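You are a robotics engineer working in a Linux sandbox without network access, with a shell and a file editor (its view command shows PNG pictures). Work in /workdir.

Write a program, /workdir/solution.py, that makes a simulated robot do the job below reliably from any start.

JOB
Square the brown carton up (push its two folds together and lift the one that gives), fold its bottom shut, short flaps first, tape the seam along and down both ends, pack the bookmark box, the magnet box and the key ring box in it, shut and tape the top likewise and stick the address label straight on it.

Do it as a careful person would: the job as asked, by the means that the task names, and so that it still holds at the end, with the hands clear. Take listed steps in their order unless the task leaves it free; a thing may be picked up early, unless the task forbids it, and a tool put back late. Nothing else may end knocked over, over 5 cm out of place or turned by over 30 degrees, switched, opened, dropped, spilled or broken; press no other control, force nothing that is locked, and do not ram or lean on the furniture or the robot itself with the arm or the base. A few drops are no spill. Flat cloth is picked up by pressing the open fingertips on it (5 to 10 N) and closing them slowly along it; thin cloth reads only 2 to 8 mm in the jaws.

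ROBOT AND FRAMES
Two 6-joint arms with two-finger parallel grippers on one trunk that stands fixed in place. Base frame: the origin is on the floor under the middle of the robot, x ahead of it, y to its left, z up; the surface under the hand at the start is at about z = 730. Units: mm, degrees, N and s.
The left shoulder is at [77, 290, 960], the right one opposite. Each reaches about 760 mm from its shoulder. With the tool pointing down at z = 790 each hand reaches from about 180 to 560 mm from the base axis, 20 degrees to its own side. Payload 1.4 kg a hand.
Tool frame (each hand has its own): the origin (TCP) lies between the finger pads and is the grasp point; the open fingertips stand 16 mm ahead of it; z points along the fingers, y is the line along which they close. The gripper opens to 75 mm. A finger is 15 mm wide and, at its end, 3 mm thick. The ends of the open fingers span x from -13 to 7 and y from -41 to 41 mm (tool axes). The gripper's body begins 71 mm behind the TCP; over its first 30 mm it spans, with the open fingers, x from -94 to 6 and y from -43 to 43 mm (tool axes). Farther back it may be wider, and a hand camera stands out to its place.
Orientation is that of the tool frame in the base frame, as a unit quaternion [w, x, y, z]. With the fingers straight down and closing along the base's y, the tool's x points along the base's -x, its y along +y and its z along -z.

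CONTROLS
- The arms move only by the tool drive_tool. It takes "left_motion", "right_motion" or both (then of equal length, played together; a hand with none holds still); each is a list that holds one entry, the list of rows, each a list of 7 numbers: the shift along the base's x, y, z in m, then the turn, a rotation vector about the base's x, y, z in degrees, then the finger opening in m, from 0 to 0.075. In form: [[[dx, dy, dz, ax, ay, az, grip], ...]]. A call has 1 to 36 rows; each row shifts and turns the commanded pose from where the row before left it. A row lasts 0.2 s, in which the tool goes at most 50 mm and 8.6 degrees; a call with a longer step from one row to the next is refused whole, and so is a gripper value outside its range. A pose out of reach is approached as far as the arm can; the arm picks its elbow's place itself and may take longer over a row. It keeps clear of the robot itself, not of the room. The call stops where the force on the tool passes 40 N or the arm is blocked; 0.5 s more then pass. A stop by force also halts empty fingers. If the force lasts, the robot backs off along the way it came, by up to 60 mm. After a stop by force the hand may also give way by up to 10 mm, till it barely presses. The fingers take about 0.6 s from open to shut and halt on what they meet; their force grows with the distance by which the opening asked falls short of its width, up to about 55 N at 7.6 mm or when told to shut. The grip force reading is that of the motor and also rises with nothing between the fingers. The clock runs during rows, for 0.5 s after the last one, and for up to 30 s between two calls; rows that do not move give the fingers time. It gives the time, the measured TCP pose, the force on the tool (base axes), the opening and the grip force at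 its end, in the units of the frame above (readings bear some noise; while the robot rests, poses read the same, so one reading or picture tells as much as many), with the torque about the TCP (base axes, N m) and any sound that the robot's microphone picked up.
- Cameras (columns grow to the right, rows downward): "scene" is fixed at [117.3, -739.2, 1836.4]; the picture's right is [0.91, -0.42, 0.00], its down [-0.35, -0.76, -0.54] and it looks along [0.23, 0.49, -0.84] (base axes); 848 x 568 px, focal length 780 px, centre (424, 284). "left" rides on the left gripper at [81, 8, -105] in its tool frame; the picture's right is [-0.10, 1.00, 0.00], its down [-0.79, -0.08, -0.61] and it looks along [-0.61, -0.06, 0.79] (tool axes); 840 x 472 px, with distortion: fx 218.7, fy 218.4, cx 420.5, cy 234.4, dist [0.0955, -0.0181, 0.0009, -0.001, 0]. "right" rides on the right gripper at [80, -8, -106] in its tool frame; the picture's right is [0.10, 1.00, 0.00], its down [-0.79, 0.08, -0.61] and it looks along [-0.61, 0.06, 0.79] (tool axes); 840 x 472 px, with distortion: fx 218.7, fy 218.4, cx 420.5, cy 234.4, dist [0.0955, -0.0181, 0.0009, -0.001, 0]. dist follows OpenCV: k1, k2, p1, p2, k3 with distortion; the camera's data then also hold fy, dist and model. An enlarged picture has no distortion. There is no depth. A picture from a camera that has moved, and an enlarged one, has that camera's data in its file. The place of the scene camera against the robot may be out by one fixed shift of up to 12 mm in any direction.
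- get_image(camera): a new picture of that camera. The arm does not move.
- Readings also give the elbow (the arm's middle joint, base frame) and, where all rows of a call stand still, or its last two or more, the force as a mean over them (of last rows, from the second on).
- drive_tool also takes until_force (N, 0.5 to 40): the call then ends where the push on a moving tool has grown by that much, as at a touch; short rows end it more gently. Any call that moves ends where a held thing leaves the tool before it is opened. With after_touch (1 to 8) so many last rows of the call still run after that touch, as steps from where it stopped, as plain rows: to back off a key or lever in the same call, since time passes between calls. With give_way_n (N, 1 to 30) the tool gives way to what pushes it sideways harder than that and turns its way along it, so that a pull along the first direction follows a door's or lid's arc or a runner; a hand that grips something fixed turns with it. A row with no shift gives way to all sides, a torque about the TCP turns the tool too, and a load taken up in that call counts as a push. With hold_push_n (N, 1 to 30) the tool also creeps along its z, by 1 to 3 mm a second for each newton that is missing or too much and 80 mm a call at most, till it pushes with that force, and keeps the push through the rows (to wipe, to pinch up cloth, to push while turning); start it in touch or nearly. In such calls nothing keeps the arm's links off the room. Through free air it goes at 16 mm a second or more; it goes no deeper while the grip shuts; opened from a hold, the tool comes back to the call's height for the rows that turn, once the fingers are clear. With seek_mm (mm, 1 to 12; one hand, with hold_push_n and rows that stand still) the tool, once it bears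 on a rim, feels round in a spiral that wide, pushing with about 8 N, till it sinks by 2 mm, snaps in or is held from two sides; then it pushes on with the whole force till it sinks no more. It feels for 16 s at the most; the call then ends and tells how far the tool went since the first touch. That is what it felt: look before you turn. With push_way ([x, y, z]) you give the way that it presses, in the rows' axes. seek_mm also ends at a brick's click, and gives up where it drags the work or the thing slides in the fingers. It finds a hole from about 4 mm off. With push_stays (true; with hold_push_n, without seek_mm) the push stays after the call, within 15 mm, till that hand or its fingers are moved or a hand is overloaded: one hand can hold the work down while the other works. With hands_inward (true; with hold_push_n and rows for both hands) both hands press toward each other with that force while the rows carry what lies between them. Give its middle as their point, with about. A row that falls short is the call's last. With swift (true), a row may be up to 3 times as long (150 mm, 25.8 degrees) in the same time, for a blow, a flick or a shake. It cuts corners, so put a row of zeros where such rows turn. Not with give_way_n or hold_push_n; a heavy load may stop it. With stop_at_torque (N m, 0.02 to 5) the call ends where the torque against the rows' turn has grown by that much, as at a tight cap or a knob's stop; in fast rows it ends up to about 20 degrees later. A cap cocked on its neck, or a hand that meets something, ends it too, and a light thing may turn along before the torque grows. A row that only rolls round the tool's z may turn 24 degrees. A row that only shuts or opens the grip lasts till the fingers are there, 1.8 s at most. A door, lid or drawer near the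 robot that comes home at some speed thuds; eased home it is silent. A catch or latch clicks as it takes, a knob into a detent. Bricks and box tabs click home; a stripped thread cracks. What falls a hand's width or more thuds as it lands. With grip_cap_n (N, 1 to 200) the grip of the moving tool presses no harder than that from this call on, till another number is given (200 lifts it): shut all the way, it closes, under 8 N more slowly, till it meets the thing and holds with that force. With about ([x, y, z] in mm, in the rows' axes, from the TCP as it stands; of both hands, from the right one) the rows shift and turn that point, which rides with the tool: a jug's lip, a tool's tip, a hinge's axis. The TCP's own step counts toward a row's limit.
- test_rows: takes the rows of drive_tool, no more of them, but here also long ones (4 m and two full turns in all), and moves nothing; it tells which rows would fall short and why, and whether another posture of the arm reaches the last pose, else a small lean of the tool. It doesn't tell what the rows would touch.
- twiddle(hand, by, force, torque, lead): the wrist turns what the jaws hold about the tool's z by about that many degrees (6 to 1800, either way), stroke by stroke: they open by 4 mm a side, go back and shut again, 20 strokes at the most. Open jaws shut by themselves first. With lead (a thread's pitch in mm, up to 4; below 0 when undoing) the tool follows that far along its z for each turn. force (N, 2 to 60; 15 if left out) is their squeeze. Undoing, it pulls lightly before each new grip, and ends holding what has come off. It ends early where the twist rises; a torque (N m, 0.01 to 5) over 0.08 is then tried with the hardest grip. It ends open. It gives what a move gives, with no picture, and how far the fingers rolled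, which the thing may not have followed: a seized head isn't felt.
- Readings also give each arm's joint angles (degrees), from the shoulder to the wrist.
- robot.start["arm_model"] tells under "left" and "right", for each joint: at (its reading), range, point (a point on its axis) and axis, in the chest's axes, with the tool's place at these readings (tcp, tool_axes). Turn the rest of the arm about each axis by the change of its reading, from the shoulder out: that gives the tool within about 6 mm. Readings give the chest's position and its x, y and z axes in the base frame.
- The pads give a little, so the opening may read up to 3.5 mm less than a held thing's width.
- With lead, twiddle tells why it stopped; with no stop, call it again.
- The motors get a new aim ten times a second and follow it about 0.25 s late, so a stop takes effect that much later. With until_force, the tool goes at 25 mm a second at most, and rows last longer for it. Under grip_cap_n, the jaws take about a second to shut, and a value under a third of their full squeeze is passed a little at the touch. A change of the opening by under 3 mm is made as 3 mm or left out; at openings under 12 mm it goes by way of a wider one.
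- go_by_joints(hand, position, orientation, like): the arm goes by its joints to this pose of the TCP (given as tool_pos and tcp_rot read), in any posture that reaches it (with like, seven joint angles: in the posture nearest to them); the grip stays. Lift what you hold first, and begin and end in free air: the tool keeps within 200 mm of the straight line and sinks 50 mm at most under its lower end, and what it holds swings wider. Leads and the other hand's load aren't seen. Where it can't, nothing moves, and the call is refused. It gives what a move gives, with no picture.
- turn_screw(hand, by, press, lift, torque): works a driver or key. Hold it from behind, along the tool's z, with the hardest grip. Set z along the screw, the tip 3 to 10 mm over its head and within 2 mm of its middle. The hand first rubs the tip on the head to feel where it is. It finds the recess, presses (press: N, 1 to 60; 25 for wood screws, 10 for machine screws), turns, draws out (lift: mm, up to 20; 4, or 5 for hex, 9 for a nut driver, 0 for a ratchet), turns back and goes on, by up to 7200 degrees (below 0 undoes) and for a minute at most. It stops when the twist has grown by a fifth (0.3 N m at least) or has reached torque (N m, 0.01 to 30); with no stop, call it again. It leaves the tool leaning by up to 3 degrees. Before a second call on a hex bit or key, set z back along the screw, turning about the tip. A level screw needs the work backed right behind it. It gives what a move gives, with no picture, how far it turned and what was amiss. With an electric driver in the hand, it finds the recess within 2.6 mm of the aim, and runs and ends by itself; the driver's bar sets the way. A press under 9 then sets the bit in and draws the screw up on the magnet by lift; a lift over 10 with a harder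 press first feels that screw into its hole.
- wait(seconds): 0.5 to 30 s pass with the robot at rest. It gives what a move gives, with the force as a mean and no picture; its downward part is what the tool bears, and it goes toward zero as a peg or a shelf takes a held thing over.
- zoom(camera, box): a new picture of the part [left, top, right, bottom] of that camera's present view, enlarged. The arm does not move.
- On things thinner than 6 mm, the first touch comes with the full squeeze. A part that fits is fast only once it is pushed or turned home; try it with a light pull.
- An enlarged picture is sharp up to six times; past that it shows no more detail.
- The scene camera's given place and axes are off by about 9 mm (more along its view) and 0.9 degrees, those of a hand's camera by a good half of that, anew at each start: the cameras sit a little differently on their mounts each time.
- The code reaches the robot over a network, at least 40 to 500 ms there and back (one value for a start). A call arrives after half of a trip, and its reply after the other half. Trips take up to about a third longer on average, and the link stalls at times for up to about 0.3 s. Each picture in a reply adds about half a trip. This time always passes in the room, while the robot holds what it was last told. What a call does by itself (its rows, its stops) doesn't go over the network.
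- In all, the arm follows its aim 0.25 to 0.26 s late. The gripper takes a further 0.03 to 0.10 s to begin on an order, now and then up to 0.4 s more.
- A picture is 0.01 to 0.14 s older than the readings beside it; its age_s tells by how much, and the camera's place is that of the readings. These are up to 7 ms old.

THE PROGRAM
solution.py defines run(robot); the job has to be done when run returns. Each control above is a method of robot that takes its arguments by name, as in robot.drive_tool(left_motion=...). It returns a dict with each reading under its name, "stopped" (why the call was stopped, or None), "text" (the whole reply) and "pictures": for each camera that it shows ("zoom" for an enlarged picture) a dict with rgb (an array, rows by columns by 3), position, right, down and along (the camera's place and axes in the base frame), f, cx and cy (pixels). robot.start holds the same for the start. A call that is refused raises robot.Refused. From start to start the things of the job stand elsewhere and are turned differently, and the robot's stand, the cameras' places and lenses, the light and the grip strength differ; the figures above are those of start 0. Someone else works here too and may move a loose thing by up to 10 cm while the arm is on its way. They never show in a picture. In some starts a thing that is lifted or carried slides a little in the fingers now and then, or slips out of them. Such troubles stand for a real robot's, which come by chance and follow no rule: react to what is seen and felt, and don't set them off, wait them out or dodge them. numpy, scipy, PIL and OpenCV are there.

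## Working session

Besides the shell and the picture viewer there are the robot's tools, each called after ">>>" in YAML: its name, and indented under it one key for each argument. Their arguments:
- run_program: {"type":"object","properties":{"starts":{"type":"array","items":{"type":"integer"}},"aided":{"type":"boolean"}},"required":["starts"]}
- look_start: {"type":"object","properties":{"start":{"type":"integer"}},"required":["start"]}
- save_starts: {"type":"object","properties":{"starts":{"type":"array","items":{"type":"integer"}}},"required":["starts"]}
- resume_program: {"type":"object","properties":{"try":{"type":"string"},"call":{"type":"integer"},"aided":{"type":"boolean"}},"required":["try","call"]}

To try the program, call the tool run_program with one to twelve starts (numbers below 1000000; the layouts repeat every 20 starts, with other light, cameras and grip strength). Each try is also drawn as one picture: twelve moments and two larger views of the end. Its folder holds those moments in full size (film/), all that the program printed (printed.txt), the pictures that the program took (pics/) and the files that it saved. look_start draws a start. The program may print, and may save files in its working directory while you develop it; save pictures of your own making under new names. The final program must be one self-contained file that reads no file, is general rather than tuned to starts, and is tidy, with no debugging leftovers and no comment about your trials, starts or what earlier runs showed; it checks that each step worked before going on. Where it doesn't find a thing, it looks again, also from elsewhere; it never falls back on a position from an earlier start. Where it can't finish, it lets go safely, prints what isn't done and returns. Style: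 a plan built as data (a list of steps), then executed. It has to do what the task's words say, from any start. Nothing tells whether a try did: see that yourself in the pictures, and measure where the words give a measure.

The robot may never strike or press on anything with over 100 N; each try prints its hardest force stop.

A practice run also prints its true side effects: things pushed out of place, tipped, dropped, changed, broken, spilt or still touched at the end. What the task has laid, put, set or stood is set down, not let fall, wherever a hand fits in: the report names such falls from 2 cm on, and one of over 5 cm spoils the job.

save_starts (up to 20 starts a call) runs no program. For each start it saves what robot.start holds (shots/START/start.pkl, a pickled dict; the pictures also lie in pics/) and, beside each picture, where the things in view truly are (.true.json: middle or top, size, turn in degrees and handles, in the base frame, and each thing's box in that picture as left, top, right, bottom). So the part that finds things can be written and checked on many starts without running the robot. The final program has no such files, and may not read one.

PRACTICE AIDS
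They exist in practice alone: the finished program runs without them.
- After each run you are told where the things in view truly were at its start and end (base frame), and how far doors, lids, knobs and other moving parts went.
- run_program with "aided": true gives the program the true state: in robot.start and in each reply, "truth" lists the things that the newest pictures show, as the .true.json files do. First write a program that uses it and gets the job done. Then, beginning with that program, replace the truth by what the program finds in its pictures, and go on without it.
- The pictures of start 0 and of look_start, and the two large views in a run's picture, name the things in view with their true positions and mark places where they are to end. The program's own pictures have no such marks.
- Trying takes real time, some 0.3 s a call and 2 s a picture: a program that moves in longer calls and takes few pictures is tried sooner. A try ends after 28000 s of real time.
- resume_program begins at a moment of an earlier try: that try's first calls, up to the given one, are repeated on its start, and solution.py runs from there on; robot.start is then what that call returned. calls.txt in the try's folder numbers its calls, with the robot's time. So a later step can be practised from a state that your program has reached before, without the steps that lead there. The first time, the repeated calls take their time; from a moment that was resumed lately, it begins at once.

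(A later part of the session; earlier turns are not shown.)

>>> run_program:
  starts: [624,625,626,627,628,629]

```text
start 624: the program ran to its end; ended at 1333 s after 789 calls; force stops 0; side effects: none; picture: runs/125_start624/film.png
truly, at the start (base frame, mm): brown carton middle [379.0, -208.0, 732.0], turned -102.0 degrees; bookmark box middle [258.0, 106.0, 742.0], turned -116.0 degrees; brown carton inside top [336.0, -199.0, 813.0], turned -102.0 degrees; magnet box middle [443.0, 44.0, 746.0], turned 67.0 degrees; key ring box middle [224.0, -41.0, 744.0], turned 67.0 degrees; address label middle [553.0, 64.0, 805.0], turned -77.0 degrees; brown carton left wall middle [386.0, -179.0, 738.0], turned to 2.0 degrees (shut 90.0, open 0.0); brown carton left top flap middle [471.0, -197.0, 738.0], turned to 0.0 degrees (shut 90.0, open 0.0); brown carton front top flap middle [468.0, -228.0, 732.0], turned to 0.0 degrees (shut 90.0, open 0.0); brown carton back wall middle [345.0, -365.0, 741.0], turned to 178.0 degrees (shut 90.0, open 0.0); brown carton left bottom flap middle [300.0, -161.0, 738.0], turned to 0.0 degrees (shut 90.0, open 0.0); brown carton front bottom flap middle [290.0, -189.0, 732.0], turned to 0.0 degrees (shut 90.0, open 0.0); chipboard gift tag middle [240.0, 540.0, 761.0], turned -7.0 degrees; brown carton back top flap middle [435.0, -384.0, 741.0], turned to 0.0 degrees (shut 90.0, open 0.0); brown carton back bottom flap middle [256.0, -345.0, 741.0], turned to 0.0 degrees (shut 90.0, open 0.0); brown carton right wall middle [339.0, -394.0, 735.0], turned to 2.0 degrees (shut 90.0, open 0.0)
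truly, at the end (base frame, mm): brown carton middle [459.0, -134.0, 782.0], turned -53.0 degrees; address label middle [431.0, -168.0, 835.0], turned -144.0 degrees; chipboard gift tag middle [240.0, 540.0, 761.0], turned -7.0 degrees; kitchen scale tare button middle [265.0, 624.0, 779.0], slid to -0.0 (shut 0.0, open 2.0); kitchen scale middle [210.0, 710.0, 769.0], turned 0.0 degrees; teal tape gun middle [347.0, -658.0, 759.0], turned 19.0 degrees; rubber stamp middle [-60.0, 535.0, 797.0], turned 0.0 degrees; brown carton back top flap middle [365.0, -214.0, 833.0], turned to 90.2 degrees (shut 90.0, open 0.0); brown carton back wall middle [332.0, -238.0, 782.0], turned to 92.4 degrees (shut 90.0, open 0.0); ink pad middle [-50.0, 670.0, 768.0], turned 90.0 degrees; brown carton right top flap middle [437.0, -244.0, 829.0], turned to 90.0 degrees (shut 90.0, open 0.0); brown carton right wall middle [463.0, -275.0, 782.0], turned to 87.6 degrees (shut 90.0, open 0.0)
truly, parts that move: brown carton left wall turns from 90 (shut) to 0 (open) degrees: 2 at the start, 2 to 131.1 on the way, 87.6 at the end; brown carton left top flap turns from 90 (shut) to 0 (open) degrees: 0 at the start, -0.5 to 132.6 on the way, 90 at the end; brown carton front top flap turns from 90 (shut) to 0 (open) degrees: 0 at the start, -2.7 to 90.3 on the way, 90.3 at the end; brown carton back wall turns from 90 (shut) to 0 (open) degrees: 178 at the start, 48.9 to 178 on the way, 92.4 at the end; brown carton left bottom flap turns from 90 (shut) to 0 (open) degrees: 0 at the start, -0.4 to 132.2 on the way, 89.7 at the end; brown carton front bottom flap turns from 90 (shut) to 0 (open) degrees: 0 at the start, -0.6 to 90.3 on the way, 90 at the end; brown carton back top flap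 turns from 90 (shut) to 0 (open) degrees: 0 at the start, -6.4 to 90.3 on the way, 90.2 at the end; brown carton back bottom flap turns from 90 (shut) to 0 (open) degrees: 0 at the start, -8.7 to 90.3 on the way, 90 at the end
The carton is packed, taped shut and labelled.

start 625: the program ran to its end; ended at 1643 s after 999 calls; force stops 0; side effects: none; picture: runs/125_start625/film.png
truly, at the start (base frame, mm): brown carton middle [334.0, -268.0, 732.0], turned -97.0 degrees; bookmark box middle [234.0, -16.0, 742.0], turned 101.0 degrees; brown carton inside top [290.0, -263.0, 813.0], turned -97.0 degrees; magnet box middle [324.0, -22.0, 746.0], turned 102.0 degrees; key ring box middle [281.0, 121.0, 744.0], turned 172.0 degrees; address label middle [431.0, 93.0, 805.0], turned -87.0 degrees; brown carton left wall middle [338.0, -239.0, 738.0], turned to 2.0 degrees (shut 90.0, open 0.0); brown carton back wall middle [313.0, -427.0, 741.0], turned to 178.0 degrees (shut 90.0, open 0.0); brown carton front bottom flap middle [243.0, -257.0, 732.0], turned to 0.0 degrees (shut 90.0, open 0.0); brown carton left bottom flap middle [251.0, -227.0, 738.0], turned to 0.0 degrees (shut 90.0, open 0.0); brown carton back bottom flap middle [223.0, -415.0, 741.0], turned to 0.0 degrees (shut 90.0, open 0.0); brown carton front top flap middle [425.0, -280.0, 732.0], turned to 0.0 degrees (shut 90.0, open 0.0); brown carton left top flap middle [425.0, -250.0, 738.0], turned to 0.0 degrees (shut 90.0, open 0.0); label feeder middle [457.0, 94.0, 767.0], turned -87.0 degrees; brown carton back top flap middle [404.0, -439.0, 741.0], turned to 0.0 degrees (shut 90.0, open 0.0); leaflet middle [619.0, -269.0, 863.0], turned -98.0 degrees
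truly, at the end (base frame, mm): brown carton middle [451.0, -134.0, 782.0], turned -54.0 degrees; address label middle [413.0, -167.0, 836.0], turned -131.0 degrees; chipboard gift tag middle [240.0, 540.0, 761.0], turned -7.0 degrees; chipboard gift tag middle [70.0, 540.0, 761.0], turned 6.0 degrees; kitchen scale middle [210.0, 710.0, 769.0], turned 0.0 degrees; rubber stamp middle [-60.0, 535.0, 797.0], turned 0.0 degrees; teal tape gun middle [391.0, -634.0, 759.0], turned 31.0 degrees; brown carton back top flap middle [355.0, -211.0, 833.0], turned to 90.2 degrees (shut 90.0, open 0.0); brown carton back wall middle [322.0, -235.0, 782.0], turned to 92.0 degrees (shut 90.0, open 0.0); ink pad middle [-50.0, 670.0, 768.0], turned 90.0 degrees; brown carton right top flap middle [427.0, -243.0, 829.0], turned to 90.0 degrees (shut 90.0, open 0.0); brown carton right wall middle [452.0, -275.0, 782.0], turned to 88.0 degrees (shut 90.0, open 0.0)
truly, parts that move: brown carton left wall turns from 90 (shut) to 0 (open) degrees: 2 at the start, 2 to 131.8 on the way, 88 at the end; brown carton back wall turns from 90 (shut) to 0 (open) degrees: 178 at the start, 48.2 to 178 on the way, 92 at the end; brown carton front bottom flap turns from 90 (shut) to 0 (open) degrees: 0 at the start, -1.1 to 90.3 on the way, 90 at the end; brown carton left bottom flap turns from 90 (shut) to 0 (open) degrees: 0 at the start, -0.4 to 132.1 on the way, 89.7 at the end; brown carton back bottom flap turns from 90 (shut) to 0 (open) degrees: 0 at the start, -9.5 to 90.3 on the way, 90 at the end; brown carton front top flap turns from 90 (shut) to 0 (open) degrees: 0 at the start, -3.4 to 90.3 on the way, 90.3 at the end; brown carton left top flap turns from 90 (shut) to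 0 (open) degrees: 0 at the start, -0.6 to 132.6 on the way, 90 at the end; brown carton back top flap turns from 90 (shut) to 0 (open) degrees: 0 at the start, -7.9 to 90.3 on the way, 90.2 at the end
Trying to square the carton up: the carton's folds do not give.
Trying to pack the bookmark box: stopped in row 7 (right hand): the held thing left the tool.
Trying to check the label: the label is askew.
Trying to check the label: the label is askew.
Trying to check the label: the label is askew.
Trying to check the label: the label is askew.
Trying to check the label: the label is askew.
Trying to check the label: the label is askew.
Trying to check the label: the label is askew.
Trying to check the label: the label is askew.
Trying to check the label: the label is askew.
Trying to check the label: the label is askew.
Trying to check the label: the label is askew.
Trying to check the label: the label is askew.
Not done: check the label; put the tape gun back; take the hands clear.

start 626: the program ran to its end; ended at 1520 s after 859 calls; force stops 0; side effects: none; picture: runs/125_start626/film.png
truly, at the start (base frame, mm): brown carton middle [291.0, -191.0, 732.0], turned -95.0 degrees; bookmark box middle [311.0, 157.0, 742.0], turned -92.0 degrees; brown carton inside top [246.0, -187.0, 813.0], turned -95.0 degrees; magnet box middle [414.0, 61.0, 746.0], turned -60.0 degrees; key ring box middle [244.0, 4.0, 744.0], turned 1.0 degrees; address label middle [529.0, 66.0, 805.0], turned -96.0 degrees; brown carton left wall middle [294.0, -161.0, 738.0], turned to 2.0 degrees (shut 90.0, open 0.0); brown carton back wall middle [276.0, -350.0, 741.0], turned to 178.0 degrees (shut 90.0, open 0.0); brown carton front top flap middle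 [382.0, -200.0, 732.0], turned to 0.0 degrees (shut 90.0, open 0.0); brown carton left top flap middle [381.0, -169.0, 738.0], turned to 0.0 degrees (shut 90.0, open 0.0); brown carton back top flap middle [367.0, -359.0, 741.0], turned to 0.0 degrees (shut 90.0, open 0.0); brown carton front bottom flap middle [200.0, -183.0, 732.0], turned to 0.0 degrees (shut 90.0, open 0.0); brown carton right wall middle [273.0, -381.0, 735.0], turned to 2.0 degrees (shut 90.0, open 0.0); brown carton left bottom flap middle [207.0, -153.0, 738.0], turned to 0.0 degrees (shut 90.0, open 0.0); brown carton back bottom flap middle [185.0, -342.0, 741.0], turned to 0.0 degrees (shut 90.0, open 0.0); brown carton right top flap middle [360.0, -388.0, 735.0], turned to -0.0 degrees (shut 90.0, open 0.0)
truly, at the end (base frame, mm): brown carton middle [456.0, -82.0, 782.0], turned -49.0 degrees; address label middle [431.0, -119.0, 835.0], turned -140.0 degrees; chipboard gift tag middle [240.0, 590.0, 761.0], turned -7.0 degrees; kitchen scale tare button middle [265.0, 674.0, 779.0], slid to -0.0 (shut 0.0, open 2.0); kitchen scale middle [210.0, 760.0, 769.0], turned 0.0 degrees; brown carton back wall middle [337.0, -195.0, 782.0], turned to 92.4 degrees (shut 90.0, open 0.0); brown carton back top flap middle [368.0, -168.0, 833.0], turned to 90.2 degrees (shut 90.0, open 0.0); teal tape gun middle [484.0, -609.0, 759.0], turned 1.0 degrees; brown carton right top flap middle [442.0, -193.0, 829.0], turned to 90.0 degrees (shut 90.0, open 0.0)
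truly, parts that move: brown carton left wall turns from 90 (shut) to 0 (open) degrees: 2 at the start, 2 to 122.5 on the way, 87.6 at the end; brown carton back wall turns from 90 (shut) to 0 (open) degrees: 178 at the start, 57.5 to 178 on the way, 92.4 at the end; brown carton front top flap turns from 90 (shut) to 0 (open) degrees: 0 at the start, -1.4 to 90.3 on the way, 90.3 at the end; brown carton left top flap turns from 90 (shut) to 0 (open) degrees: 0 at the start, -0.5 to 135.8 on the way, 90 at the end; brown carton back top flap turns from 90 (shut) to 0 (open) degrees: 0 at the start, -6.7 to 90.3 on the way, 90.2 at the end; brown carton front bottom flap turns from 90 (shut) to 0 (open) degrees: 0 at the start, -1.5 to 90.3 on the way, 90 at the end; brown carton right wall turns from 90 (shut) to 0 (open) degrees: 2 at the start, 2 to 122.5 on the way, 87.6 at the end; brown carton left bottom flap turns from 90 (shut) to 0 (open) degrees: 0 at the start, 0 to 134.8 on the way, 89.7 at the end
Trying to pack the bookmark box: stopped in row 11 (left hand): the held thing left the tool.
Trying to tape the top: stopped in row 6 (right hand): the held thing left the tool.
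The carton is packed, taped shut and labelled.

start 627: the program ran to its end; ended at 1405 s after 745 calls; force stops 0; side effects: none; picture: runs/125_start627/film.png
truly, at the start (base frame, mm): brown carton middle [443.0, -89.0, 732.0], turned -87.0 degrees; bookmark box middle [459.0, 279.0, 742.0], turned 51.0 degrees; brown carton inside top [399.0, -92.0, 813.0], turned -87.0 degrees; magnet box middle [523.0, 127.0, 746.0], turned 24.0 degrees; key ring box middle [373.0, 126.0, 744.0], turned -145.0 degrees; address label middle [694.0, 114.0, 805.0], turned -94.0 degrees; brown carton left bottom flap middle [354.0, -64.0, 738.0], turned to 0.0 degrees (shut 90.0, open 0.0); brown carton front bottom flap middle [352.0, -94.0, 732.0], turned to 0.0 degrees (shut 90.0, open 0.0); brown carton back bottom flap middle [361.0, -254.0, 741.0], turned to 0.0 degrees (shut 90.0, open 0.0); brown carton left wall middle [441.0, -59.0, 738.0], turned to 2.0 degrees (shut 90.0, open 0.0); brown carton right bottom flap middle [367.0, -284.0, 735.0], turned to -0.0 degrees (shut 90.0, open 0.0); brown carton back wall middle [453.0, -249.0, 741.0], turned to 178.0 degrees (shut 90.0, open 0.0); brown carton right wall middle [454.0, -279.0, 735.0], turned to 2.0 degrees (shut 90.0, open 0.0); brown carton left top flap middle [529.0, -54.0, 738.0], turned to 0.0 degrees (shut 90.0, open 0.0); chipboard gift tag middle [170.0, 690.0, 761.0], turned 6.0 degrees; brown carton front top flap middle [534.0, -84.0, 732.0], turned to 0.0 degrees (shut 90.0, open 0.0)
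truly, at the end (base frame, mm): brown carton middle [474.0, -25.0, 782.0], turned -38.0 degrees; address label middle [456.0, -66.0, 835.0], turned -124.0 degrees; chipboard gift tag middle [170.0, 690.0, 761.0], turned 6.0 degrees; chipboard gift tag middle [340.0, 690.0, 761.0], turned -7.0 degrees; teal tape gun middle [446.0, -501.0, 759.0], turned 4.0 degrees; ink pad middle [50.0, 820.0, 768.0], turned 90.0 degrees
truly, parts that move: brown carton left bottom flap turns from 90 (shut) to 0 (open) degrees: 0 at the start, -0.4 to 134.5 on the way, 89.7 at the end; brown carton front bottom flap turns from 90 (shut) to 0 (open) degrees: 0 at the start, -1.1 to 90.3 on the way, 90 at the end; brown carton back bottom flap turns from 90 (shut) to 0 (open) degrees: 0 at the start, -8.3 to 90.3 on the way, 90 at the end; brown carton left wall turns from 90 (shut) to 0 (open) degrees: 2 at the start, 2 to 131.6 on the way, 87.6 at the end; brown carton right bottom flap turns from 90 (shut) to 0 (open) degrees: -0 at the start, -0.3 to 136.6 on the way, 89.7 at the end; brown carton back wall turns from 90 (shut) to 0 (open) degrees: 178 at the start, 48.4 to 178 on the way, 92.4 at the end; brown carton right wall turns from 90 (shut) to 0 (open) degrees: 2 at the start, 2 to 131.6 on the way, 87.6 at the end; brown carton left top flap turns from 90 (shut) to 0 (open) degrees: 0 at the start, -0.5 to 136.4 on the way, 90 at the end
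Trying to set the boxes aside: stopped in row 6 (left hand): the held thing left the tool.
The carton is packed, taped shut and labelled.

start 628: the program ran to its end; ended at 1699 s after 930 calls; force stops 0; side effects: none; picture: runs/125_start628/film.png
truly, at the start (base frame, mm): brown carton middle [359.0, -55.0, 732.0], turned -81.0 degrees; bookmark box middle [457.0, 276.0, 742.0], turned -32.0 degrees; brown carton inside top [314.0, -61.0, 813.0], turned -81.0 degrees; magnet box middle [500.0, 117.0, 746.0], turned -4.0 degrees; key ring box middle [356.0, 132.0, 744.0], turned -47.0 degrees; address label middle [650.0, 192.0, 805.0], turned -114.0 degrees; brown carton front bottom flap middle [268.0, -68.0, 732.0], turned to 0.0 degrees (shut 90.0, open 0.0); brown carton left bottom flap middle [268.0, -38.0, 738.0], turned to 0.0 degrees (shut 90.0, open 0.0); brown carton left wall middle [354.0, -25.0, 738.0], turned to 2.0 degrees (shut 90.0, open 0.0); brown carton back wall middle [383.0, -213.0, 741.0], turned to 178.0 degrees (shut 90.0, open 0.0); brown carton back bottom flap middle [292.0, -226.0, 741.0], turned to 0.0 degrees (shut 90.0, open 0.0); brown carton left top flap middle [440.0, -12.0, 738.0], turned to 0.0 degrees (shut 90.0, open 0.0); brown carton front top flap middle [449.0, -41.0, 732.0], turned to 0.0 degrees (shut 90.0, open 0.0); brown carton right bottom flap middle [301.0, -256.0, 735.0], turned to -0.0 degrees (shut 90.0, open 0.0); brown carton right wall middle [387.0, -243.0, 735.0], turned to 2.0 degrees (shut 90.0, open 0.0); brown carton back top flap middle [473.0, -199.0, 741.0], turned to 0.0 degrees (shut 90.0, open 0.0)
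truly, at the end (base frame, mm): brown carton middle [462.0, -47.0, 782.0], turned -45.0 degrees; address label middle [437.0, -84.0, 835.0], turned -136.0 degrees; brown carton back wall middle [350.0, -166.0, 782.0], turned to 92.3 degrees (shut 90.0, open 0.0)
truly, parts that move: brown carton front bottom flap turns from 90 (shut) to 0 (open) degrees: 0 at the start, -0.7 to 90.3 on the way, 90 at the end; brown carton left bottom flap turns from 90 (shut) to 0 (open) degrees: 0 at the start, 0 to 136.5 on the way, 89.7 at the end; brown carton left wall turns from 90 (shut) to 0 (open) degrees: 2 at the start, 2 to 131.3 on the way, 87.7 at the end; brown carton back wall turns from 90 (shut) to 0 (open) degrees: 178 at the start, 48.7 to 178 on the way, 92.3 at the end; brown carton back bottom flap turns from 90 (shut) to 0 (open) degrees: 0 at the start, -4.5 to 90.3 on the way, 90 at the end; brown carton left top flap turns from 90 (shut) to 0 (open) degrees: 0 at the start, -1 to 133.5 on the way, 90 at the end; brown carton front top flap turns from 90 (shut) to 0 (open) degrees: 0 at the start, -1 to 90.3 on the way, 90.3 at the end; brown carton right bottom flap turns from 90 (shut) to 0 (open) degrees: -0 at the start, -0.6 to 136.5 on the way, 89.7 at the end
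Trying to set the boxes aside: stopped in row 5 (left hand): the held thing left the tool.
Trying to tape the bottom: stopped in row 14 (right hand): the held thing left the tool.
Trying to tape the bottom: there is no room to move the tape gun.
The carton is packed, taped shut and labelled.

start 629: the program ran to its end; ended at 1412 s after 788 calls; force stops 0; side effects: none; picture: runs/125_start629/film.png
truly, at the start (base frame, mm): brown carton middle [399.0, -212.0, 732.0], turned -83.0 degrees; bookmark box middle [338.0, 107.0, 742.0], turned -168.0 degrees; brown carton inside top [355.0, -217.0, 813.0], turned -83.0 degrees; magnet box middle [382.0, -41.0, 746.0], turned 1.0 degrees; key ring box middle [235.0, -62.0, 744.0], turned 22.0 degrees; address label middle [558.0, 3.0, 805.0], turned -88.0 degrees; brown carton left bottom flap middle [309.0, -192.0, 738.0], turned to 0.0 degrees (shut 90.0, open 0.0); brown carton front bottom flap middle [309.0, -223.0, 732.0], turned to 0.0 degrees (shut 90.0, open 0.0); brown carton left wall middle [396.0, -182.0, 738.0], turned to 2.0 degrees (shut 90.0, open 0.0); brown carton back bottom flap middle [328.0, -381.0, 741.0], turned to 0.0 degrees (shut 90.0, open 0.0); brown carton back wall middle [419.0, -370.0, 741.0], turned to 178.0 degrees (shut 90.0, open 0.0); brown carton left top flap middle [483.0, -171.0, 738.0], turned to 0.0 degrees (shut 90.0, open 0.0); brown carton front top flap middle [490.0, -201.0, 732.0], turned to 0.0 degrees (shut 90.0, open 0.0); brown carton right bottom flap middle [335.0, -411.0, 735.0], turned to -0.0 degrees (shut 90.0, open 0.0); brown carton right wall middle [422.0, -400.0, 735.0], turned to 2.0 degrees (shut 90.0, open 0.0); brown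 carton back top flap middle [509.0, -359.0, 741.0], turned to 0.0 degrees (shut 90.0, open 0.0)
truly, at the end (base frame, mm): brown carton middle [456.0, -88.0, 782.0], turned -49.0 degrees; address label middle [433.0, -126.0, 835.0], turned -141.0 degrees; chipboard gift tag middle [240.0, 540.0, 761.0], turned -7.0 degrees; kitchen scale tare button middle [265.0, 624.0, 779.0], slid to -0.0 (shut 0.0, open 2.0); kitchen scale middle [210.0, 710.0, 769.0], turned 0.0 degrees; teal tape gun middle [362.0, -610.0, 759.0], turned -7.0 degrees; brown carton back wall middle [336.0, -200.0, 782.0], turned to 92.0 degrees (shut 90.0, open 0.0); brown carton back top flap middle [367.0, -173.0, 833.0], turned to 90.2 degrees (shut 90.0, open 0.0); brown carton right top flap middle [442.0, -199.0, 829.0], turned to 90.0 degrees (shut 90.0, open 0.0)
truly, parts that move: brown carton left bottom flap turns from 90 (shut) to 0 (open) degrees: 0 at the start, -0.4 to 134.2 on the way, 89.7 at the end; brown carton front bottom flap turns from 90 (shut) to 0 (open) degrees: 0 at the start, -1.7 to 90.3 on the way, 90 at the end; brown carton left wall turns from 90 (shut) to 0 (open) degrees: 2 at the start, 2 to 130.7 on the way, 88 at the end; brown carton back bottom flap turns from 90 (shut) to 0 (open) degrees: 0 at the start, -9 to 90.3 on the way, 90 at the end; brown carton back wall turns from 90 (shut) to 0 (open) degrees: 178 at the start, 49.3 to 178 on the way, 92 at the end; brown carton left top flap turns from 90 (shut) to 0 (open) degrees: 0 at the start, -0.8 to 135.5 on the way, 90 at the end; brown carton front top flap turns from 90 (shut) to 0 (open) degrees: 0 at the start, -1.2 to 90.3 on the way, 90.3 at the end; brown carton right bottom flap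 turns from 90 (shut) to 0 (open) degrees: -0 at the start, -0 to 136.8 on the way, 89.7 at the end
The carton is packed, taped shut and labelled.
```

```bash
cd /workdir/dev; cmp ../solution.py ../w/solution_125.py && echo same; cat ../fin/m_label.py; grep wait ../runs/125_start625/calls.txt | head -4 | tr '\n' ';'; echo; ls ../runs/125_start625/pics | grep png | sed 's/_\(.\).*/\1/' | sort -n | awk '$1+0>760' | head -40 | tr '\n' ' '
```

```text
same


# ---------------------------------------------------------------- the label

LABEL_PINCH = vec(-3, 0, 16)  # in the tool frame
LABEL_DROOP = 12  # by so many degrees it hangs down from the fingers
LABEL_STUCK = 75  # so much of its length lies fast on the feeder
LABEL_ACROSS = 38  # from the seam to the label's middle
Hold = namedtuple("Hold", "skew side dip slope aside", defaults=(0,))
Hold.__doc__ = """How the label is held: the fingers' heading against it, the side of the camera, how far the fingers dip
at the feeder and over the carton, and how far the label's middle line passes beside them."""


def free_length(hold):
    """How much of the label stands out of the fingers, whose foremost corner has to keep off the feeder."""
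    return 95 + 9 * abs(cos_sin(hold.skew)[1])


def label_pinch(feeder, hold, back=0):
    """The left fingers above and below the label's free end, so that they bend it but do not twist it."""
    rotation = feeder.rotation @ ry(hold.dip) @ sideways(hold.skew, 0, hold.side)
    point = feeder.at(LABEL_HALF[0] - free_length(hold), 0, 0) - back * rz(feeder.yaw + hold.skew)[:, 0]
    return tip_at(point, rotation, 26.0, LABEL_PINCH)


def peeling(feeder, hold):
    """The way off the feeder. It begins with the rise of the label's end, which the shutting fingers bend up."""
    (c, s), lever = cos_sin(hold.dip), free_length(hold) - LABEL_STUCK
    aim = label_pinch(feeder, hold).gripping(0.0).moved(feeder.rotation @ (lever * (1 - c), 0, lever * s))
    return [aim.moved(feeder.rotation @ (-back, 0, up)) for back, up in ((0, 0), (20, 0), (60, 8), (100, 28), (125, 62))]


def label_lay(carton, hold, along, up):
    rotation = sideways(carton.yaw - 90 + hold.skew, hold.slope, hold.side)
    return tip_at(carton.at(LABEL_ACROSS - hold.aside, along, 52.7 + up), rotation, 0.0, LABEL_PINCH)


def laying(carton, hold):
    """The way down for the label: once its far end touches the carton, the fingers swing round that end."""
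    free, swing = free_length(hold), [cos_sin(share * (hold.slope + 5)) for share in (1, 1, 0.7)]
    spots = [(free * c - LABEL_HALF[0], free * s + up) for (c, s), up in zip(swing, (45, 15, 0))]
    return [label_lay(carton, hold, *spot) for spot in (*spots, (free - LABEL_HALF[0], 8))]


def leaving(carton, hold):
    return [label_lay(carton, hold, *spot).gripping(14.0) for spot in ((82, 8), (150, 50))]


def dab(carton, tool, along, up=0, across=0):
    return tip_at(carton.at(LABEL_ACROSS + across, along, 52.7 + up), tool)


def dabbing_tool(job, hold, floor=-math.inf):
    def moments(tool):
        return [{RIGHT: dab(job.carton, tool, -70, 70)}, {RIGHT: dab(job.carton, tool, 42, 0, 20)},
                {RIGHT: dab(job.carton, tool, -15), LEFT: laying(job.carton, hold)[-1]}]
    return best_tool(job, (job.carton.yaw + 30, 25, -30), moments, floor)


def label_hold(job, floor=-math.inf):
    """The way of holding the label that suits both the feeder and the carton, and the margin."""
    feeder, carton = job.things[FEEDER], job.carton

    def score(hold, low):
        taking = [label_pinch(feeder, hold, 55), label_pinch(feeder, hold), *peeling(feeder, hold)]
        least = job.rig.ease([{LEFT: aim} for aim in taking], [FEEDER], max(low, floor))
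        if least > max(low, floor):
            moments = [{LEFT: aim, "at": carton} for aim in laying(carton, hold)[::3] + leaving(carton, hold)]
            least = min(least, 4 + job.rig.ease(moments, [CARTON]))
        return least

    holds = (Hold(*values, dip, slope) for dip, slope in ((15, 20), (22, 20), (22, 27), (30, 27))
             for values in nearest_first(both_ways(12, 3), (1, -1)))
    return best(holds, score, 12)


def make_way(job):
    """Slides the shut carton to where the label can be fetched and stuck on, unless it stands there."""
    job.find(FEEDER, LEFT)
    job.find(CARTON, RIGHT)

    def score(place, floor):
        if job.space(place, CARTON) < min(15, job.space(job.carton, CARTON)) or not slide_way(job, place):
            return -5
        with job.supposing(CARTON, place):
            hold, least = label_hold(job, floor)
            return min(least, dabbing_tool(job, hold, floor)[1]) if least > floor else least

    for _ in range(3):
        if score(job.carton, 5) > 5:
            return
        moves = nearest_first(both_ways(25, 3), range(0, -200, -25), both_ways(12, 3))
        drag(job, choose((job.carton.placed(job.carton.centre + (x, y, 0), job.carton.yaw + yaw) for x, y, yaw in moves),
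                         score, "fetch the label", enough=10))


def reach_label(job):
    rig = job.rig
    make_way(job)
    job.park(RIGHT)
    hold = job.hold = label_hold(job)[0]
    job.approach(FEEDER, {LEFT: label_pinch(job.things[FEEDER], hold, 55).up(25)})
    feeder = job.things[FEEDER]
    rig.move({LEFT: label_pinch(feeder, hold, 45)})
    rig.settle(LEFT)
    rig.move({LEFT: label_pinch(feeder, hold)}, speed=10)
    rig.settle(LEFT)
    job.things[LABEL] = Label(feeder.centre, feeder.rotation)
    job.take(LEFT, LABEL, label_pinch(feeder, hold._replace(dip=-LABEL_DROOP)), 0)


def peel_label(job):
    shut, *way = peeling(job.things[FEEDER], job.hold)
    job.rig.move({LEFT: shut.gripping(job.rig[LEFT].aim.grip)}, speed=5, loose=True)
    job.rig.grip([LEFT], 0.0)
    job.rig.move(*({LEFT: aim} for aim in way), speed=8)


def sight_label(job):
    """Makes sure that the label is in the fingers, and gives the hold, amended where it is plainly another than meant."""
    arm, hold = job.rig[LEFT], job.hold
    spans = {"x": 14, "y": 14, "yaw": 24, "pitch": 12}
    fit = locate(arm.cargo.carried(arm.here()), [View(job.rig, RIGHT)], [], spans, ["z", "roll"])
    if fit.match < 0.45:
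        job.leave(LEFT, None)
        raise Trouble("the label is not seen in the fingers")
    label = fit.thing.seen_from(arm.here())
    skew, aside = -hold.side * heading(label.rotation[::-2, 0]), (label.centre - LABEL_PINCH) @ label.rotation[:, 1]
    amiss = fit.match > GOOD_MATCH and (abs(skew - hold.skew) > 7 or abs(aside) > 12)
    return hold._replace(skew=skew, aside=aside) if amiss else hold


def lay_label(job):
    """Lays the label on the carton with the left hand, tacks it with the right, and lets go."""
    rig = job.rig
    tool = dabbing_tool(job, job.hold)[0]
    rig.travel({LEFT: laying(job.carton, job.hold)[0], RIGHT: dab(job.carton, tool, -70, 70).gripping(75.0)})
    job.approach(CARTON, {RIGHT: rig[RIGHT].aim})
    carton, hold = job.carton, sight_label(job)
    for aim in laying(carton, hold)[1:]:
        rig.move({LEFT: aim}, speed=6)
        rig.settle(LEFT)
    rig.grip([RIGHT], 0.0)
    rig.move({RIGHT: dab(carton, tool, -40, 25)})
    rig.settle(RIGHT)
    for along in (-40, -15):
        rig.move({RIGHT: dab(carton, tool, along, 12)}, {RIGHT: dab(carton, tool, along).pushing(-6 * UP)}, speed=4)
    job.leave(LEFT, None)
    job.labelled = True
    rig.grip([LEFT], 14.0)
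    drawn, gone = leaving(carton, hold)
    rig.move({LEFT: drawn}, speed=5, loose=True)
    rig.move({LEFT: gone, RIGHT: dab(carton, tool, -15, 50)})


def stick_label(job):
    if not job.labelled:
        if LEFT not in job.loads:
            reach_label(job)
        if norm(job.rig[LEFT].here().point - label_pinch(job.things[FEEDER], job.hold).point) < 60:
            peel_label(job)
        lay_label(job)


def press_label(job):
    """Presses the label down all over."""
    rig = job.rig
    job.park(LEFT)
    tool = dabbing_tool(job, job.hold)[0]
    job.approach(CARTON, {RIGHT: dab(job.carton, tool, -70, 70)})
    finger = partial(dab, job.carton, tool)
    for along, across in ((15, 0), (42, -20), (42, 20), (-42, 20), (-42, -20)):
        over = {RIGHT: finger(along, 14, across)}
        rig.move(over, speed=15)
        rig.move({RIGHT: finger(along, 0, across).pushing(-6 * UP)}, over, speed=5)
    rig.move({RIGHT: finger(-40, 80)})


def check_label(job):
    carton = job.carton
    job.park(LEFT)
    views = [job.view_from(RIGHT, carton.at(-90, -90, 260), carton.at(LABEL_ACROSS, 0, 53))]
    job.accept(CARTON, locate(carton, views, ROBOT_BODY, NEARBY))
    label = Label(job.carton.at(LABEL_ACROSS, 0, 53), job.carton.rotation @ rz(-90))
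    fit = locate(label, views, ROBOT_BODY, {"x": 28, "y": 28, "yaw": 24})
    if fit.match < GOOD_MATCH:
        raise Trouble("the label is not seen on the carton")
    if abs(wrap(fit.thing.yaw - label.yaw)) > 8:
        raise Trouble("the label is askew")
168 302.2 s wait;504 861.9 s wait;922 1545.3 s wait;929 1553.8 s wait;
768l 769r 826l 829r 840r 843r 855l 856r 914l 917r 922l 927r 932l 944r 945r 967r 981r 985r 988r 993r 996r 1001r 1003r 1007r 1009r 1013r 1015r 1019r 1021r 1025r 1027r 1031r 1034r 1040r 1042r 1047r 1050r 1054r 1056r 
```

```bash
cd /workdir; cmp solution.py w/solution_125.py && echo same; cat fin/m_label.py
```

```text
same


# ---------------------------------------------------------------- the label

LABEL_PINCH = vec(-3, 0, 16)  # in the tool frame
LABEL_DROOP = 12  # by so many degrees it hangs down from the fingers
LABEL_STUCK = 75  # so much of its length lies fast on the feeder
LABEL_ACROSS = 38  # from the seam to the label's middle
Hold = namedtuple("Hold", "skew side dip slope aside", defaults=(0,))
Hold.__doc__ = """How the label is held: the fingers' heading against it, the side of the camera, how far the fingers dip
at the feeder and over the carton, and how far the label's middle line passes beside them."""


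def free_length(hold):
    """How much of the label stands out of the fingers, whose foremost corner has to keep off the feeder."""
    return 95 + 9 * abs(cos_sin(hold.skew)[1])


def label_pinch(feeder, hold, back=0):
    """The left fingers above and below the label's free end, so that they bend it but do not twist it."""
    rotation = feeder.rotation @ ry(hold.dip) @ sideways(hold.skew, 0, hold.side)
    point = feeder.at(LABEL_HALF[0] - free_length(hold), 0, 0) - back * rz(feeder.yaw + hold.skew)[:, 0]
    return tip_at(point, rotation, 26.0, LABEL_PINCH)


def peeling(feeder, hold):
    """The way off the feeder. It begins with the rise of the label's end, which the shutting fingers bend up."""
    (c, s), lever = cos_sin(hold.dip), free_length(hold) - LABEL_STUCK
    aim = label_pinch(feeder, hold).gripping(0.0).moved(feeder.rotation @ (lever * (1 - c), 0, lever * s))
    return [aim.moved(feeder.rotation @ (-back, 0, up)) for back, up in ((0, 0), (20, 0), (60, 8), (100, 28), (125, 62))]


def label_lay(carton, hold, along, up):
    rotation = sideways(carton.yaw - 90 + hold.skew, hold.slope, hold.side)
    return tip_at(carton.at(LABEL_ACROSS - hold.aside, along, 52.7 + up), rotation, 0.0, LABEL_PINCH)


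def laying(carton, hold):
    """The way down for the label: once its far end touches the carton, the fingers swing round that end."""
    free, swing = free_length(hold), [cos_sin(share * (hold.slope + 5)) for share in (1, 1, 0.7)]
    spots = [(free * c - LABEL_HALF[0], free * s + up) for (c, s), up in zip(swing, (45, 15, 0))]
    return [label_lay(carton, hold, *spot) for spot in (*spots, (free - LABEL_HALF[0], 8))]


def leaving(carton, hold):
    return [label_lay(carton, hold, *spot).gripping(14.0) for spot in ((82, 8), (150, 50))]


def dab(carton, tool, along, up=0, across=0):
    return tip_at(carton.at(LABEL_ACROSS + across, along, 52.7 + up), tool)


def dabbing_tool(job, hold, floor=-math.inf):
    def moments(tool):
        return [{RIGHT: dab(job.carton, tool, -70, 70)}, {RIGHT: dab(job.carton, tool, 42, 0, 20)},
                {RIGHT: dab(job.carton, tool, -15), LEFT: laying(job.carton, hold)[-1]}]
    return best_tool(job, (job.carton.yaw + 30, 25, -30), moments, floor)


def label_hold(job, floor=-math.inf):
    """The way of holding the label that suits both the feeder and the carton, and the margin."""
    feeder, carton = job.things[FEEDER], job.carton

    def score(hold, low):
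        taking = [label_pinch(feeder, hold, 55), label_pinch(feeder, hold), *peeling(feeder, hold)]
        least = job.rig.ease([{LEFT: aim} for aim in taking], [FEEDER], max(low, floor))
        if least > max(low, floor):
            moments = [{LEFT: aim, "at": carton} for aim in laying(carton, hold)[::3] + leaving(carton, hold)]
            least = min(least, 4 + job.rig.ease(moments, [CARTON]))
        return least

    holds = (Hold(*values, dip, slope) for dip, slope in ((15, 20), (22, 20), (22, 27), (30, 27))
             for values in nearest_first(both_ways(12, 3), (1, -1)))
    return best(holds, score, 12)


def make_way(job):
    """Slides the shut carton to where the label can be fetched and stuck on, unless it stands there."""
    job.find(FEEDER, LEFT)
    job.find(CARTON, RIGHT)

    def score(place, floor):
        if job.space(place, CARTON) < min(15, job.space(job.carton, CARTON)) or not slide_way(job, place):
            return -5
        with job.supposing(CARTON, place):
            hold, least = label_hold(job, floor)
            return min(least, dabbing_tool(job, hold, floor)[1]) if least > floor else least

    for _ in range(3):
        if score(job.carton, 5) > 5:
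            return
        moves = nearest_first(both_ways(25, 3), range(0, -200, -25), both_ways(12, 3))
        drag(job, choose((job.carton.placed(job.carton.centre + (x, y, 0), job.carton.yaw + yaw) for x, y, yaw in moves),
                         score, "fetch the label", enough=10))


def reach_label(job):
    rig = job.rig
    make_way(job)
    job.park(RIGHT)
    hold = job.hold = label_hold(job)[0]
    job.approach(FEEDER, {LEFT: label_pinch(job.things[FEEDER], hold, 55).up(25)})
    feeder = job.things[FEEDER]
    rig.move({LEFT: label_pinch(feeder, hold, 45)})
    rig.settle(LEFT)
    rig.move({LEFT: label_pinch(feeder, hold)}, speed=10)
    rig.settle(LEFT)
    job.things[LABEL] = Label(feeder.centre, feeder.rotation)
    job.take(LEFT, LABEL, label_pinch(feeder, hold._replace(dip=-LABEL_DROOP)), 0)


def peel_label(job):
    shut, *way = peeling(job.things[FEEDER], job.hold)
    job.rig.move({LEFT: shut.gripping(job.rig[LEFT].aim.grip)}, speed=5, loose=True)
    job.rig.grip([LEFT], 0.0)
    job.rig.move(*({LEFT: aim} for aim in way), speed=8)


def sight_label(job):
    """Makes sure that the label is in the fingers, and gives the hold, amended where it is plainly another than meant."""
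    arm, hold = job.rig[LEFT], job.hold
    spans = {"x": 14, "y": 14, "yaw": 24, "pitch": 12}
    fit = locate(arm.cargo.carried(arm.here()), [View(job.rig, RIGHT)], [], spans, ["z", "roll"])
    if fit.match < 0.45:
        job.leave(LEFT, None)
        raise Trouble("the label is not seen in the fingers")
    label = fit.thing.seen_from(arm.here())
    skew, aside = -hold.side * heading(label.rotation[::-2, 0]), (label.centre - LABEL_PINCH) @ label.rotation[:, 1]
    amiss = fit.match > GOOD_MATCH and (abs(skew - hold.skew) > 7 or abs(aside) > 12)
    return hold._replace(skew=skew, aside=aside) if amiss else hold


def lay_label(job):
    """Lays the label on the carton with the left hand, tacks it with the right, and lets go."""
    rig = job.rig
    tool = dabbing_tool(job, job.hold)[0]
    rig.travel({LEFT: laying(job.carton, job.hold)[0], RIGHT: dab(job.carton, tool, -70, 70).gripping(75.0)})
    job.approach(CARTON, {RIGHT: rig[RIGHT].aim})
    carton, hold = job.carton, sight_label(job)
    for aim in laying(carton, hold)[1:]:
        rig.move({LEFT: aim}, speed=6)
        rig.settle(LEFT)
    rig.grip([RIGHT], 0.0)
    rig.move({RIGHT: dab(carton, tool, -40, 25)})
    rig.settle(RIGHT)
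    for along in (-40, -15):
        rig.move({RIGHT: dab(carton, tool, along, 12)}, {RIGHT: dab(carton, tool, along).pushing(-6 * UP)}, speed=4)
    job.leave(LEFT, None)
    job.labelled = True
    rig.grip([LEFT], 14.0)
    drawn, gone = leaving(carton, hold)
    rig.move({LEFT: drawn}, speed=5, loose=True)
    rig.move({LEFT: gone, RIGHT: dab(carton, tool, -15, 50)})


def stick_label(job):
    if not job.labelled:
        if LEFT not in job.loads:
            reach_label(job)
        if norm(job.rig[LEFT].here().point - label_pinch(job.things[FEEDER], job.hold).point) < 60:
            peel_label(job)
        lay_label(job)


def press_label(job):
    """Presses the label down all over."""
    rig = job.rig
    job.park(LEFT)
    tool = dabbing_tool(job, job.hold)[0]
    job.approach(CARTON, {RIGHT: dab(job.carton, tool, -70, 70)})
    finger = partial(dab, job.carton, tool)
    for along, across in ((15, 0), (42, -20), (42, 20), (-42, 20), (-42, -20)):
        over = {RIGHT: finger(along, 14, across)}
        rig.move(over, speed=15)
        rig.move({RIGHT: finger(along, 0, across).pushing(-6 * UP)}, over, speed=5)
    rig.move({RIGHT: finger(-40, 80)})


def check_label(job):
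    carton = job.carton
    job.park(LEFT)
    views = [job.view_from(RIGHT, carton.at(-90, -90, 260), carton.at(LABEL_ACROSS, 0, 53))]
    job.accept(CARTON, locate(carton, views, ROBOT_BODY, NEARBY))
    label = Label(job.carton.at(LABEL_ACROSS, 0, 53), job.carton.rotation @ rz(-90))
    fit = locate(label, views, ROBOT_BODY, {"x": 28, "y": 28, "yaw": 24})
    if fit.match < GOOD_MATCH:
        raise Trouble("the label is not seen on the carton")
    if abs(wrap(fit.thing.yaw - label.yaw)) > 8:
        raise Trouble("the label is askew")
```

```bash
cd /workdir/dev; python3 pv.py 125_start625 932 944 945 967 981; cat pv.py | head -40
```

```text
"""pv.py RUN_startN n1 n2 ... : raw pictures by file number"""
import sys,glob,cv2,numpy as np
I=[]
for n in sys.argv[2:]:
    f=glob.glob(f'/workdir/runs/{sys.argv[1]}/pics/{int(n):03d}_*.png')[0]; im=cv2.resize(cv2.imread(f),(560,315),interpolation=cv2.INTER_AREA); cv2.putText(im,f.split('/')[-1],(3,14),0,.5,(255,255,255)); I.append(im)
I+=[I[0]*0]*(-len(I)%3); cv2.imwrite('/workdir/w/a.png',np.vstack([np.hstack(I[k:k+3]) for k in range(0,len(I),3)]))
```

View /workdir/w/a.png

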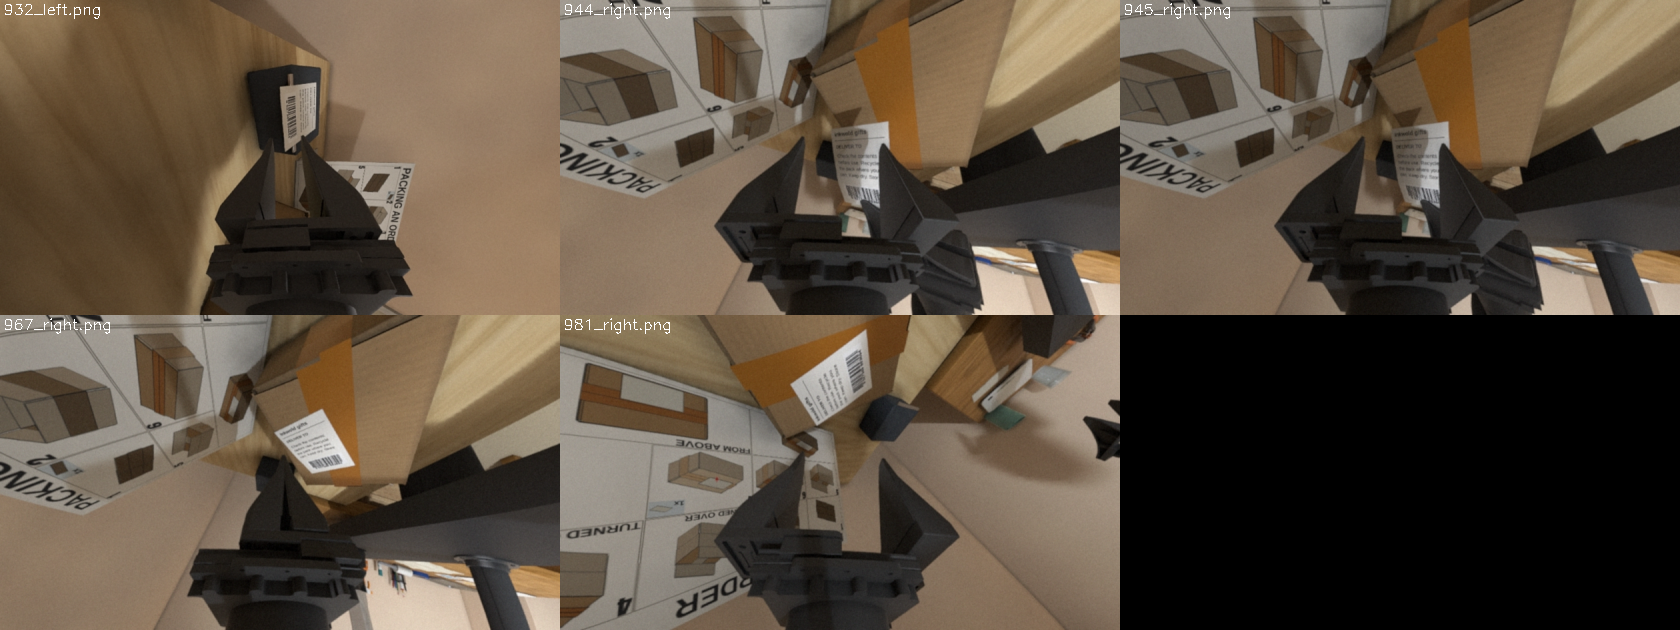

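```bash
cd /workdir/runs/125_start625; ls pics | awk -F_ '$1>=925 && $1<=985' | tr '\n' ' '; echo; grep -n "" calls.txt | sed -n '925,970p' | cut -c1-220; tail -30 printed.txt | cut -c1-200
```

```text
927_right.json 927_right.png 932_left.json 932_left.png 944_right.json 944_right.png 945_right.json 945_right.png 967_right.json 967_right.png 981_right.json 981_right.png 985_right.json 985_right.png 
925:925 1548.8 s get_image
926:926 1551.1 s drive_tool
927:927 1551.9 s drive_tool
928:928 1551.9 s get_image
929:929 1553.8 s wait
930:930 1555.5 s drive_tool
931:931 1557.3 s drive_tool
932:932 1558.0 s drive_tool
933:933 1558.1 s get_image
934:934 1560.6 s drive_tool
935:935 1561.4 s drive_tool
936:936 1561.5 s get_image
937:937 1563.3 s wait
938:938 1564.9 s drive_tool
939:939 1566.7 s drive_tool
940:940 1567.4 s drive_tool
941:941 1567.5 s get_image
942:942 1569.8 s drive_tool
943:943 1569.9 s get_image
944:944 1571.8 s wait
945:945 1573.5 s drive_tool
946:946 1575.2 s drive_tool
947:947 1575.2 s get_image
948:948 1577.8 s drive_tool
949:949 1577.8 s get_image
950:950 1579.8 s wait
951:951 1581.3 s drive_tool
952:952 1582.9 s drive_tool
953:953 1583.0 s get_image
954:954 1585.5 s drive_tool
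955:955 1585.6 s get_image
956:956 1587.5 s wait
957:957 1589.1 s drive_tool
958:958 1590.7 s drive_tool
959:959 1590.7 s get_image
960:960 1593.3 s drive_tool
961:961 1593.3 s get_image
962:962 1595.2 s wait
963:963 1597.1 s drive_tool
964:964 1598.6 s drive_tool
965:965 1598.7 s get_image
966:966 1601.0 s drive_tool
967:967 1601.1 s get_image
968:968 1603.0 s wait
969:969 1604.8 s drive_tool
970:970 1606.4 s drive_tool
Trying to square the carton up: the carton's folds do not give.
Trying to pack the bookmark box: stopped in row 7 (right hand): the held thing left the tool.
Trying to check the label: the label is askew.
Trying to check the label: the label is askew.
Trying to check the label: the label is askew.
Trying to check the label: the label is askew.
Trying to check the label: the label is askew.
Trying to check the label: the label is askew.
Trying to check the label: the label is askew.
Trying to check the label: the label is askew.
Trying to check the label: the label is askew.
Trying to check the label: the label is askew.
Trying to check the label: the label is askew.
Trying to check the label: the label is askew.
Not done: check the label; put the tape gun back; take the hands clear.
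```

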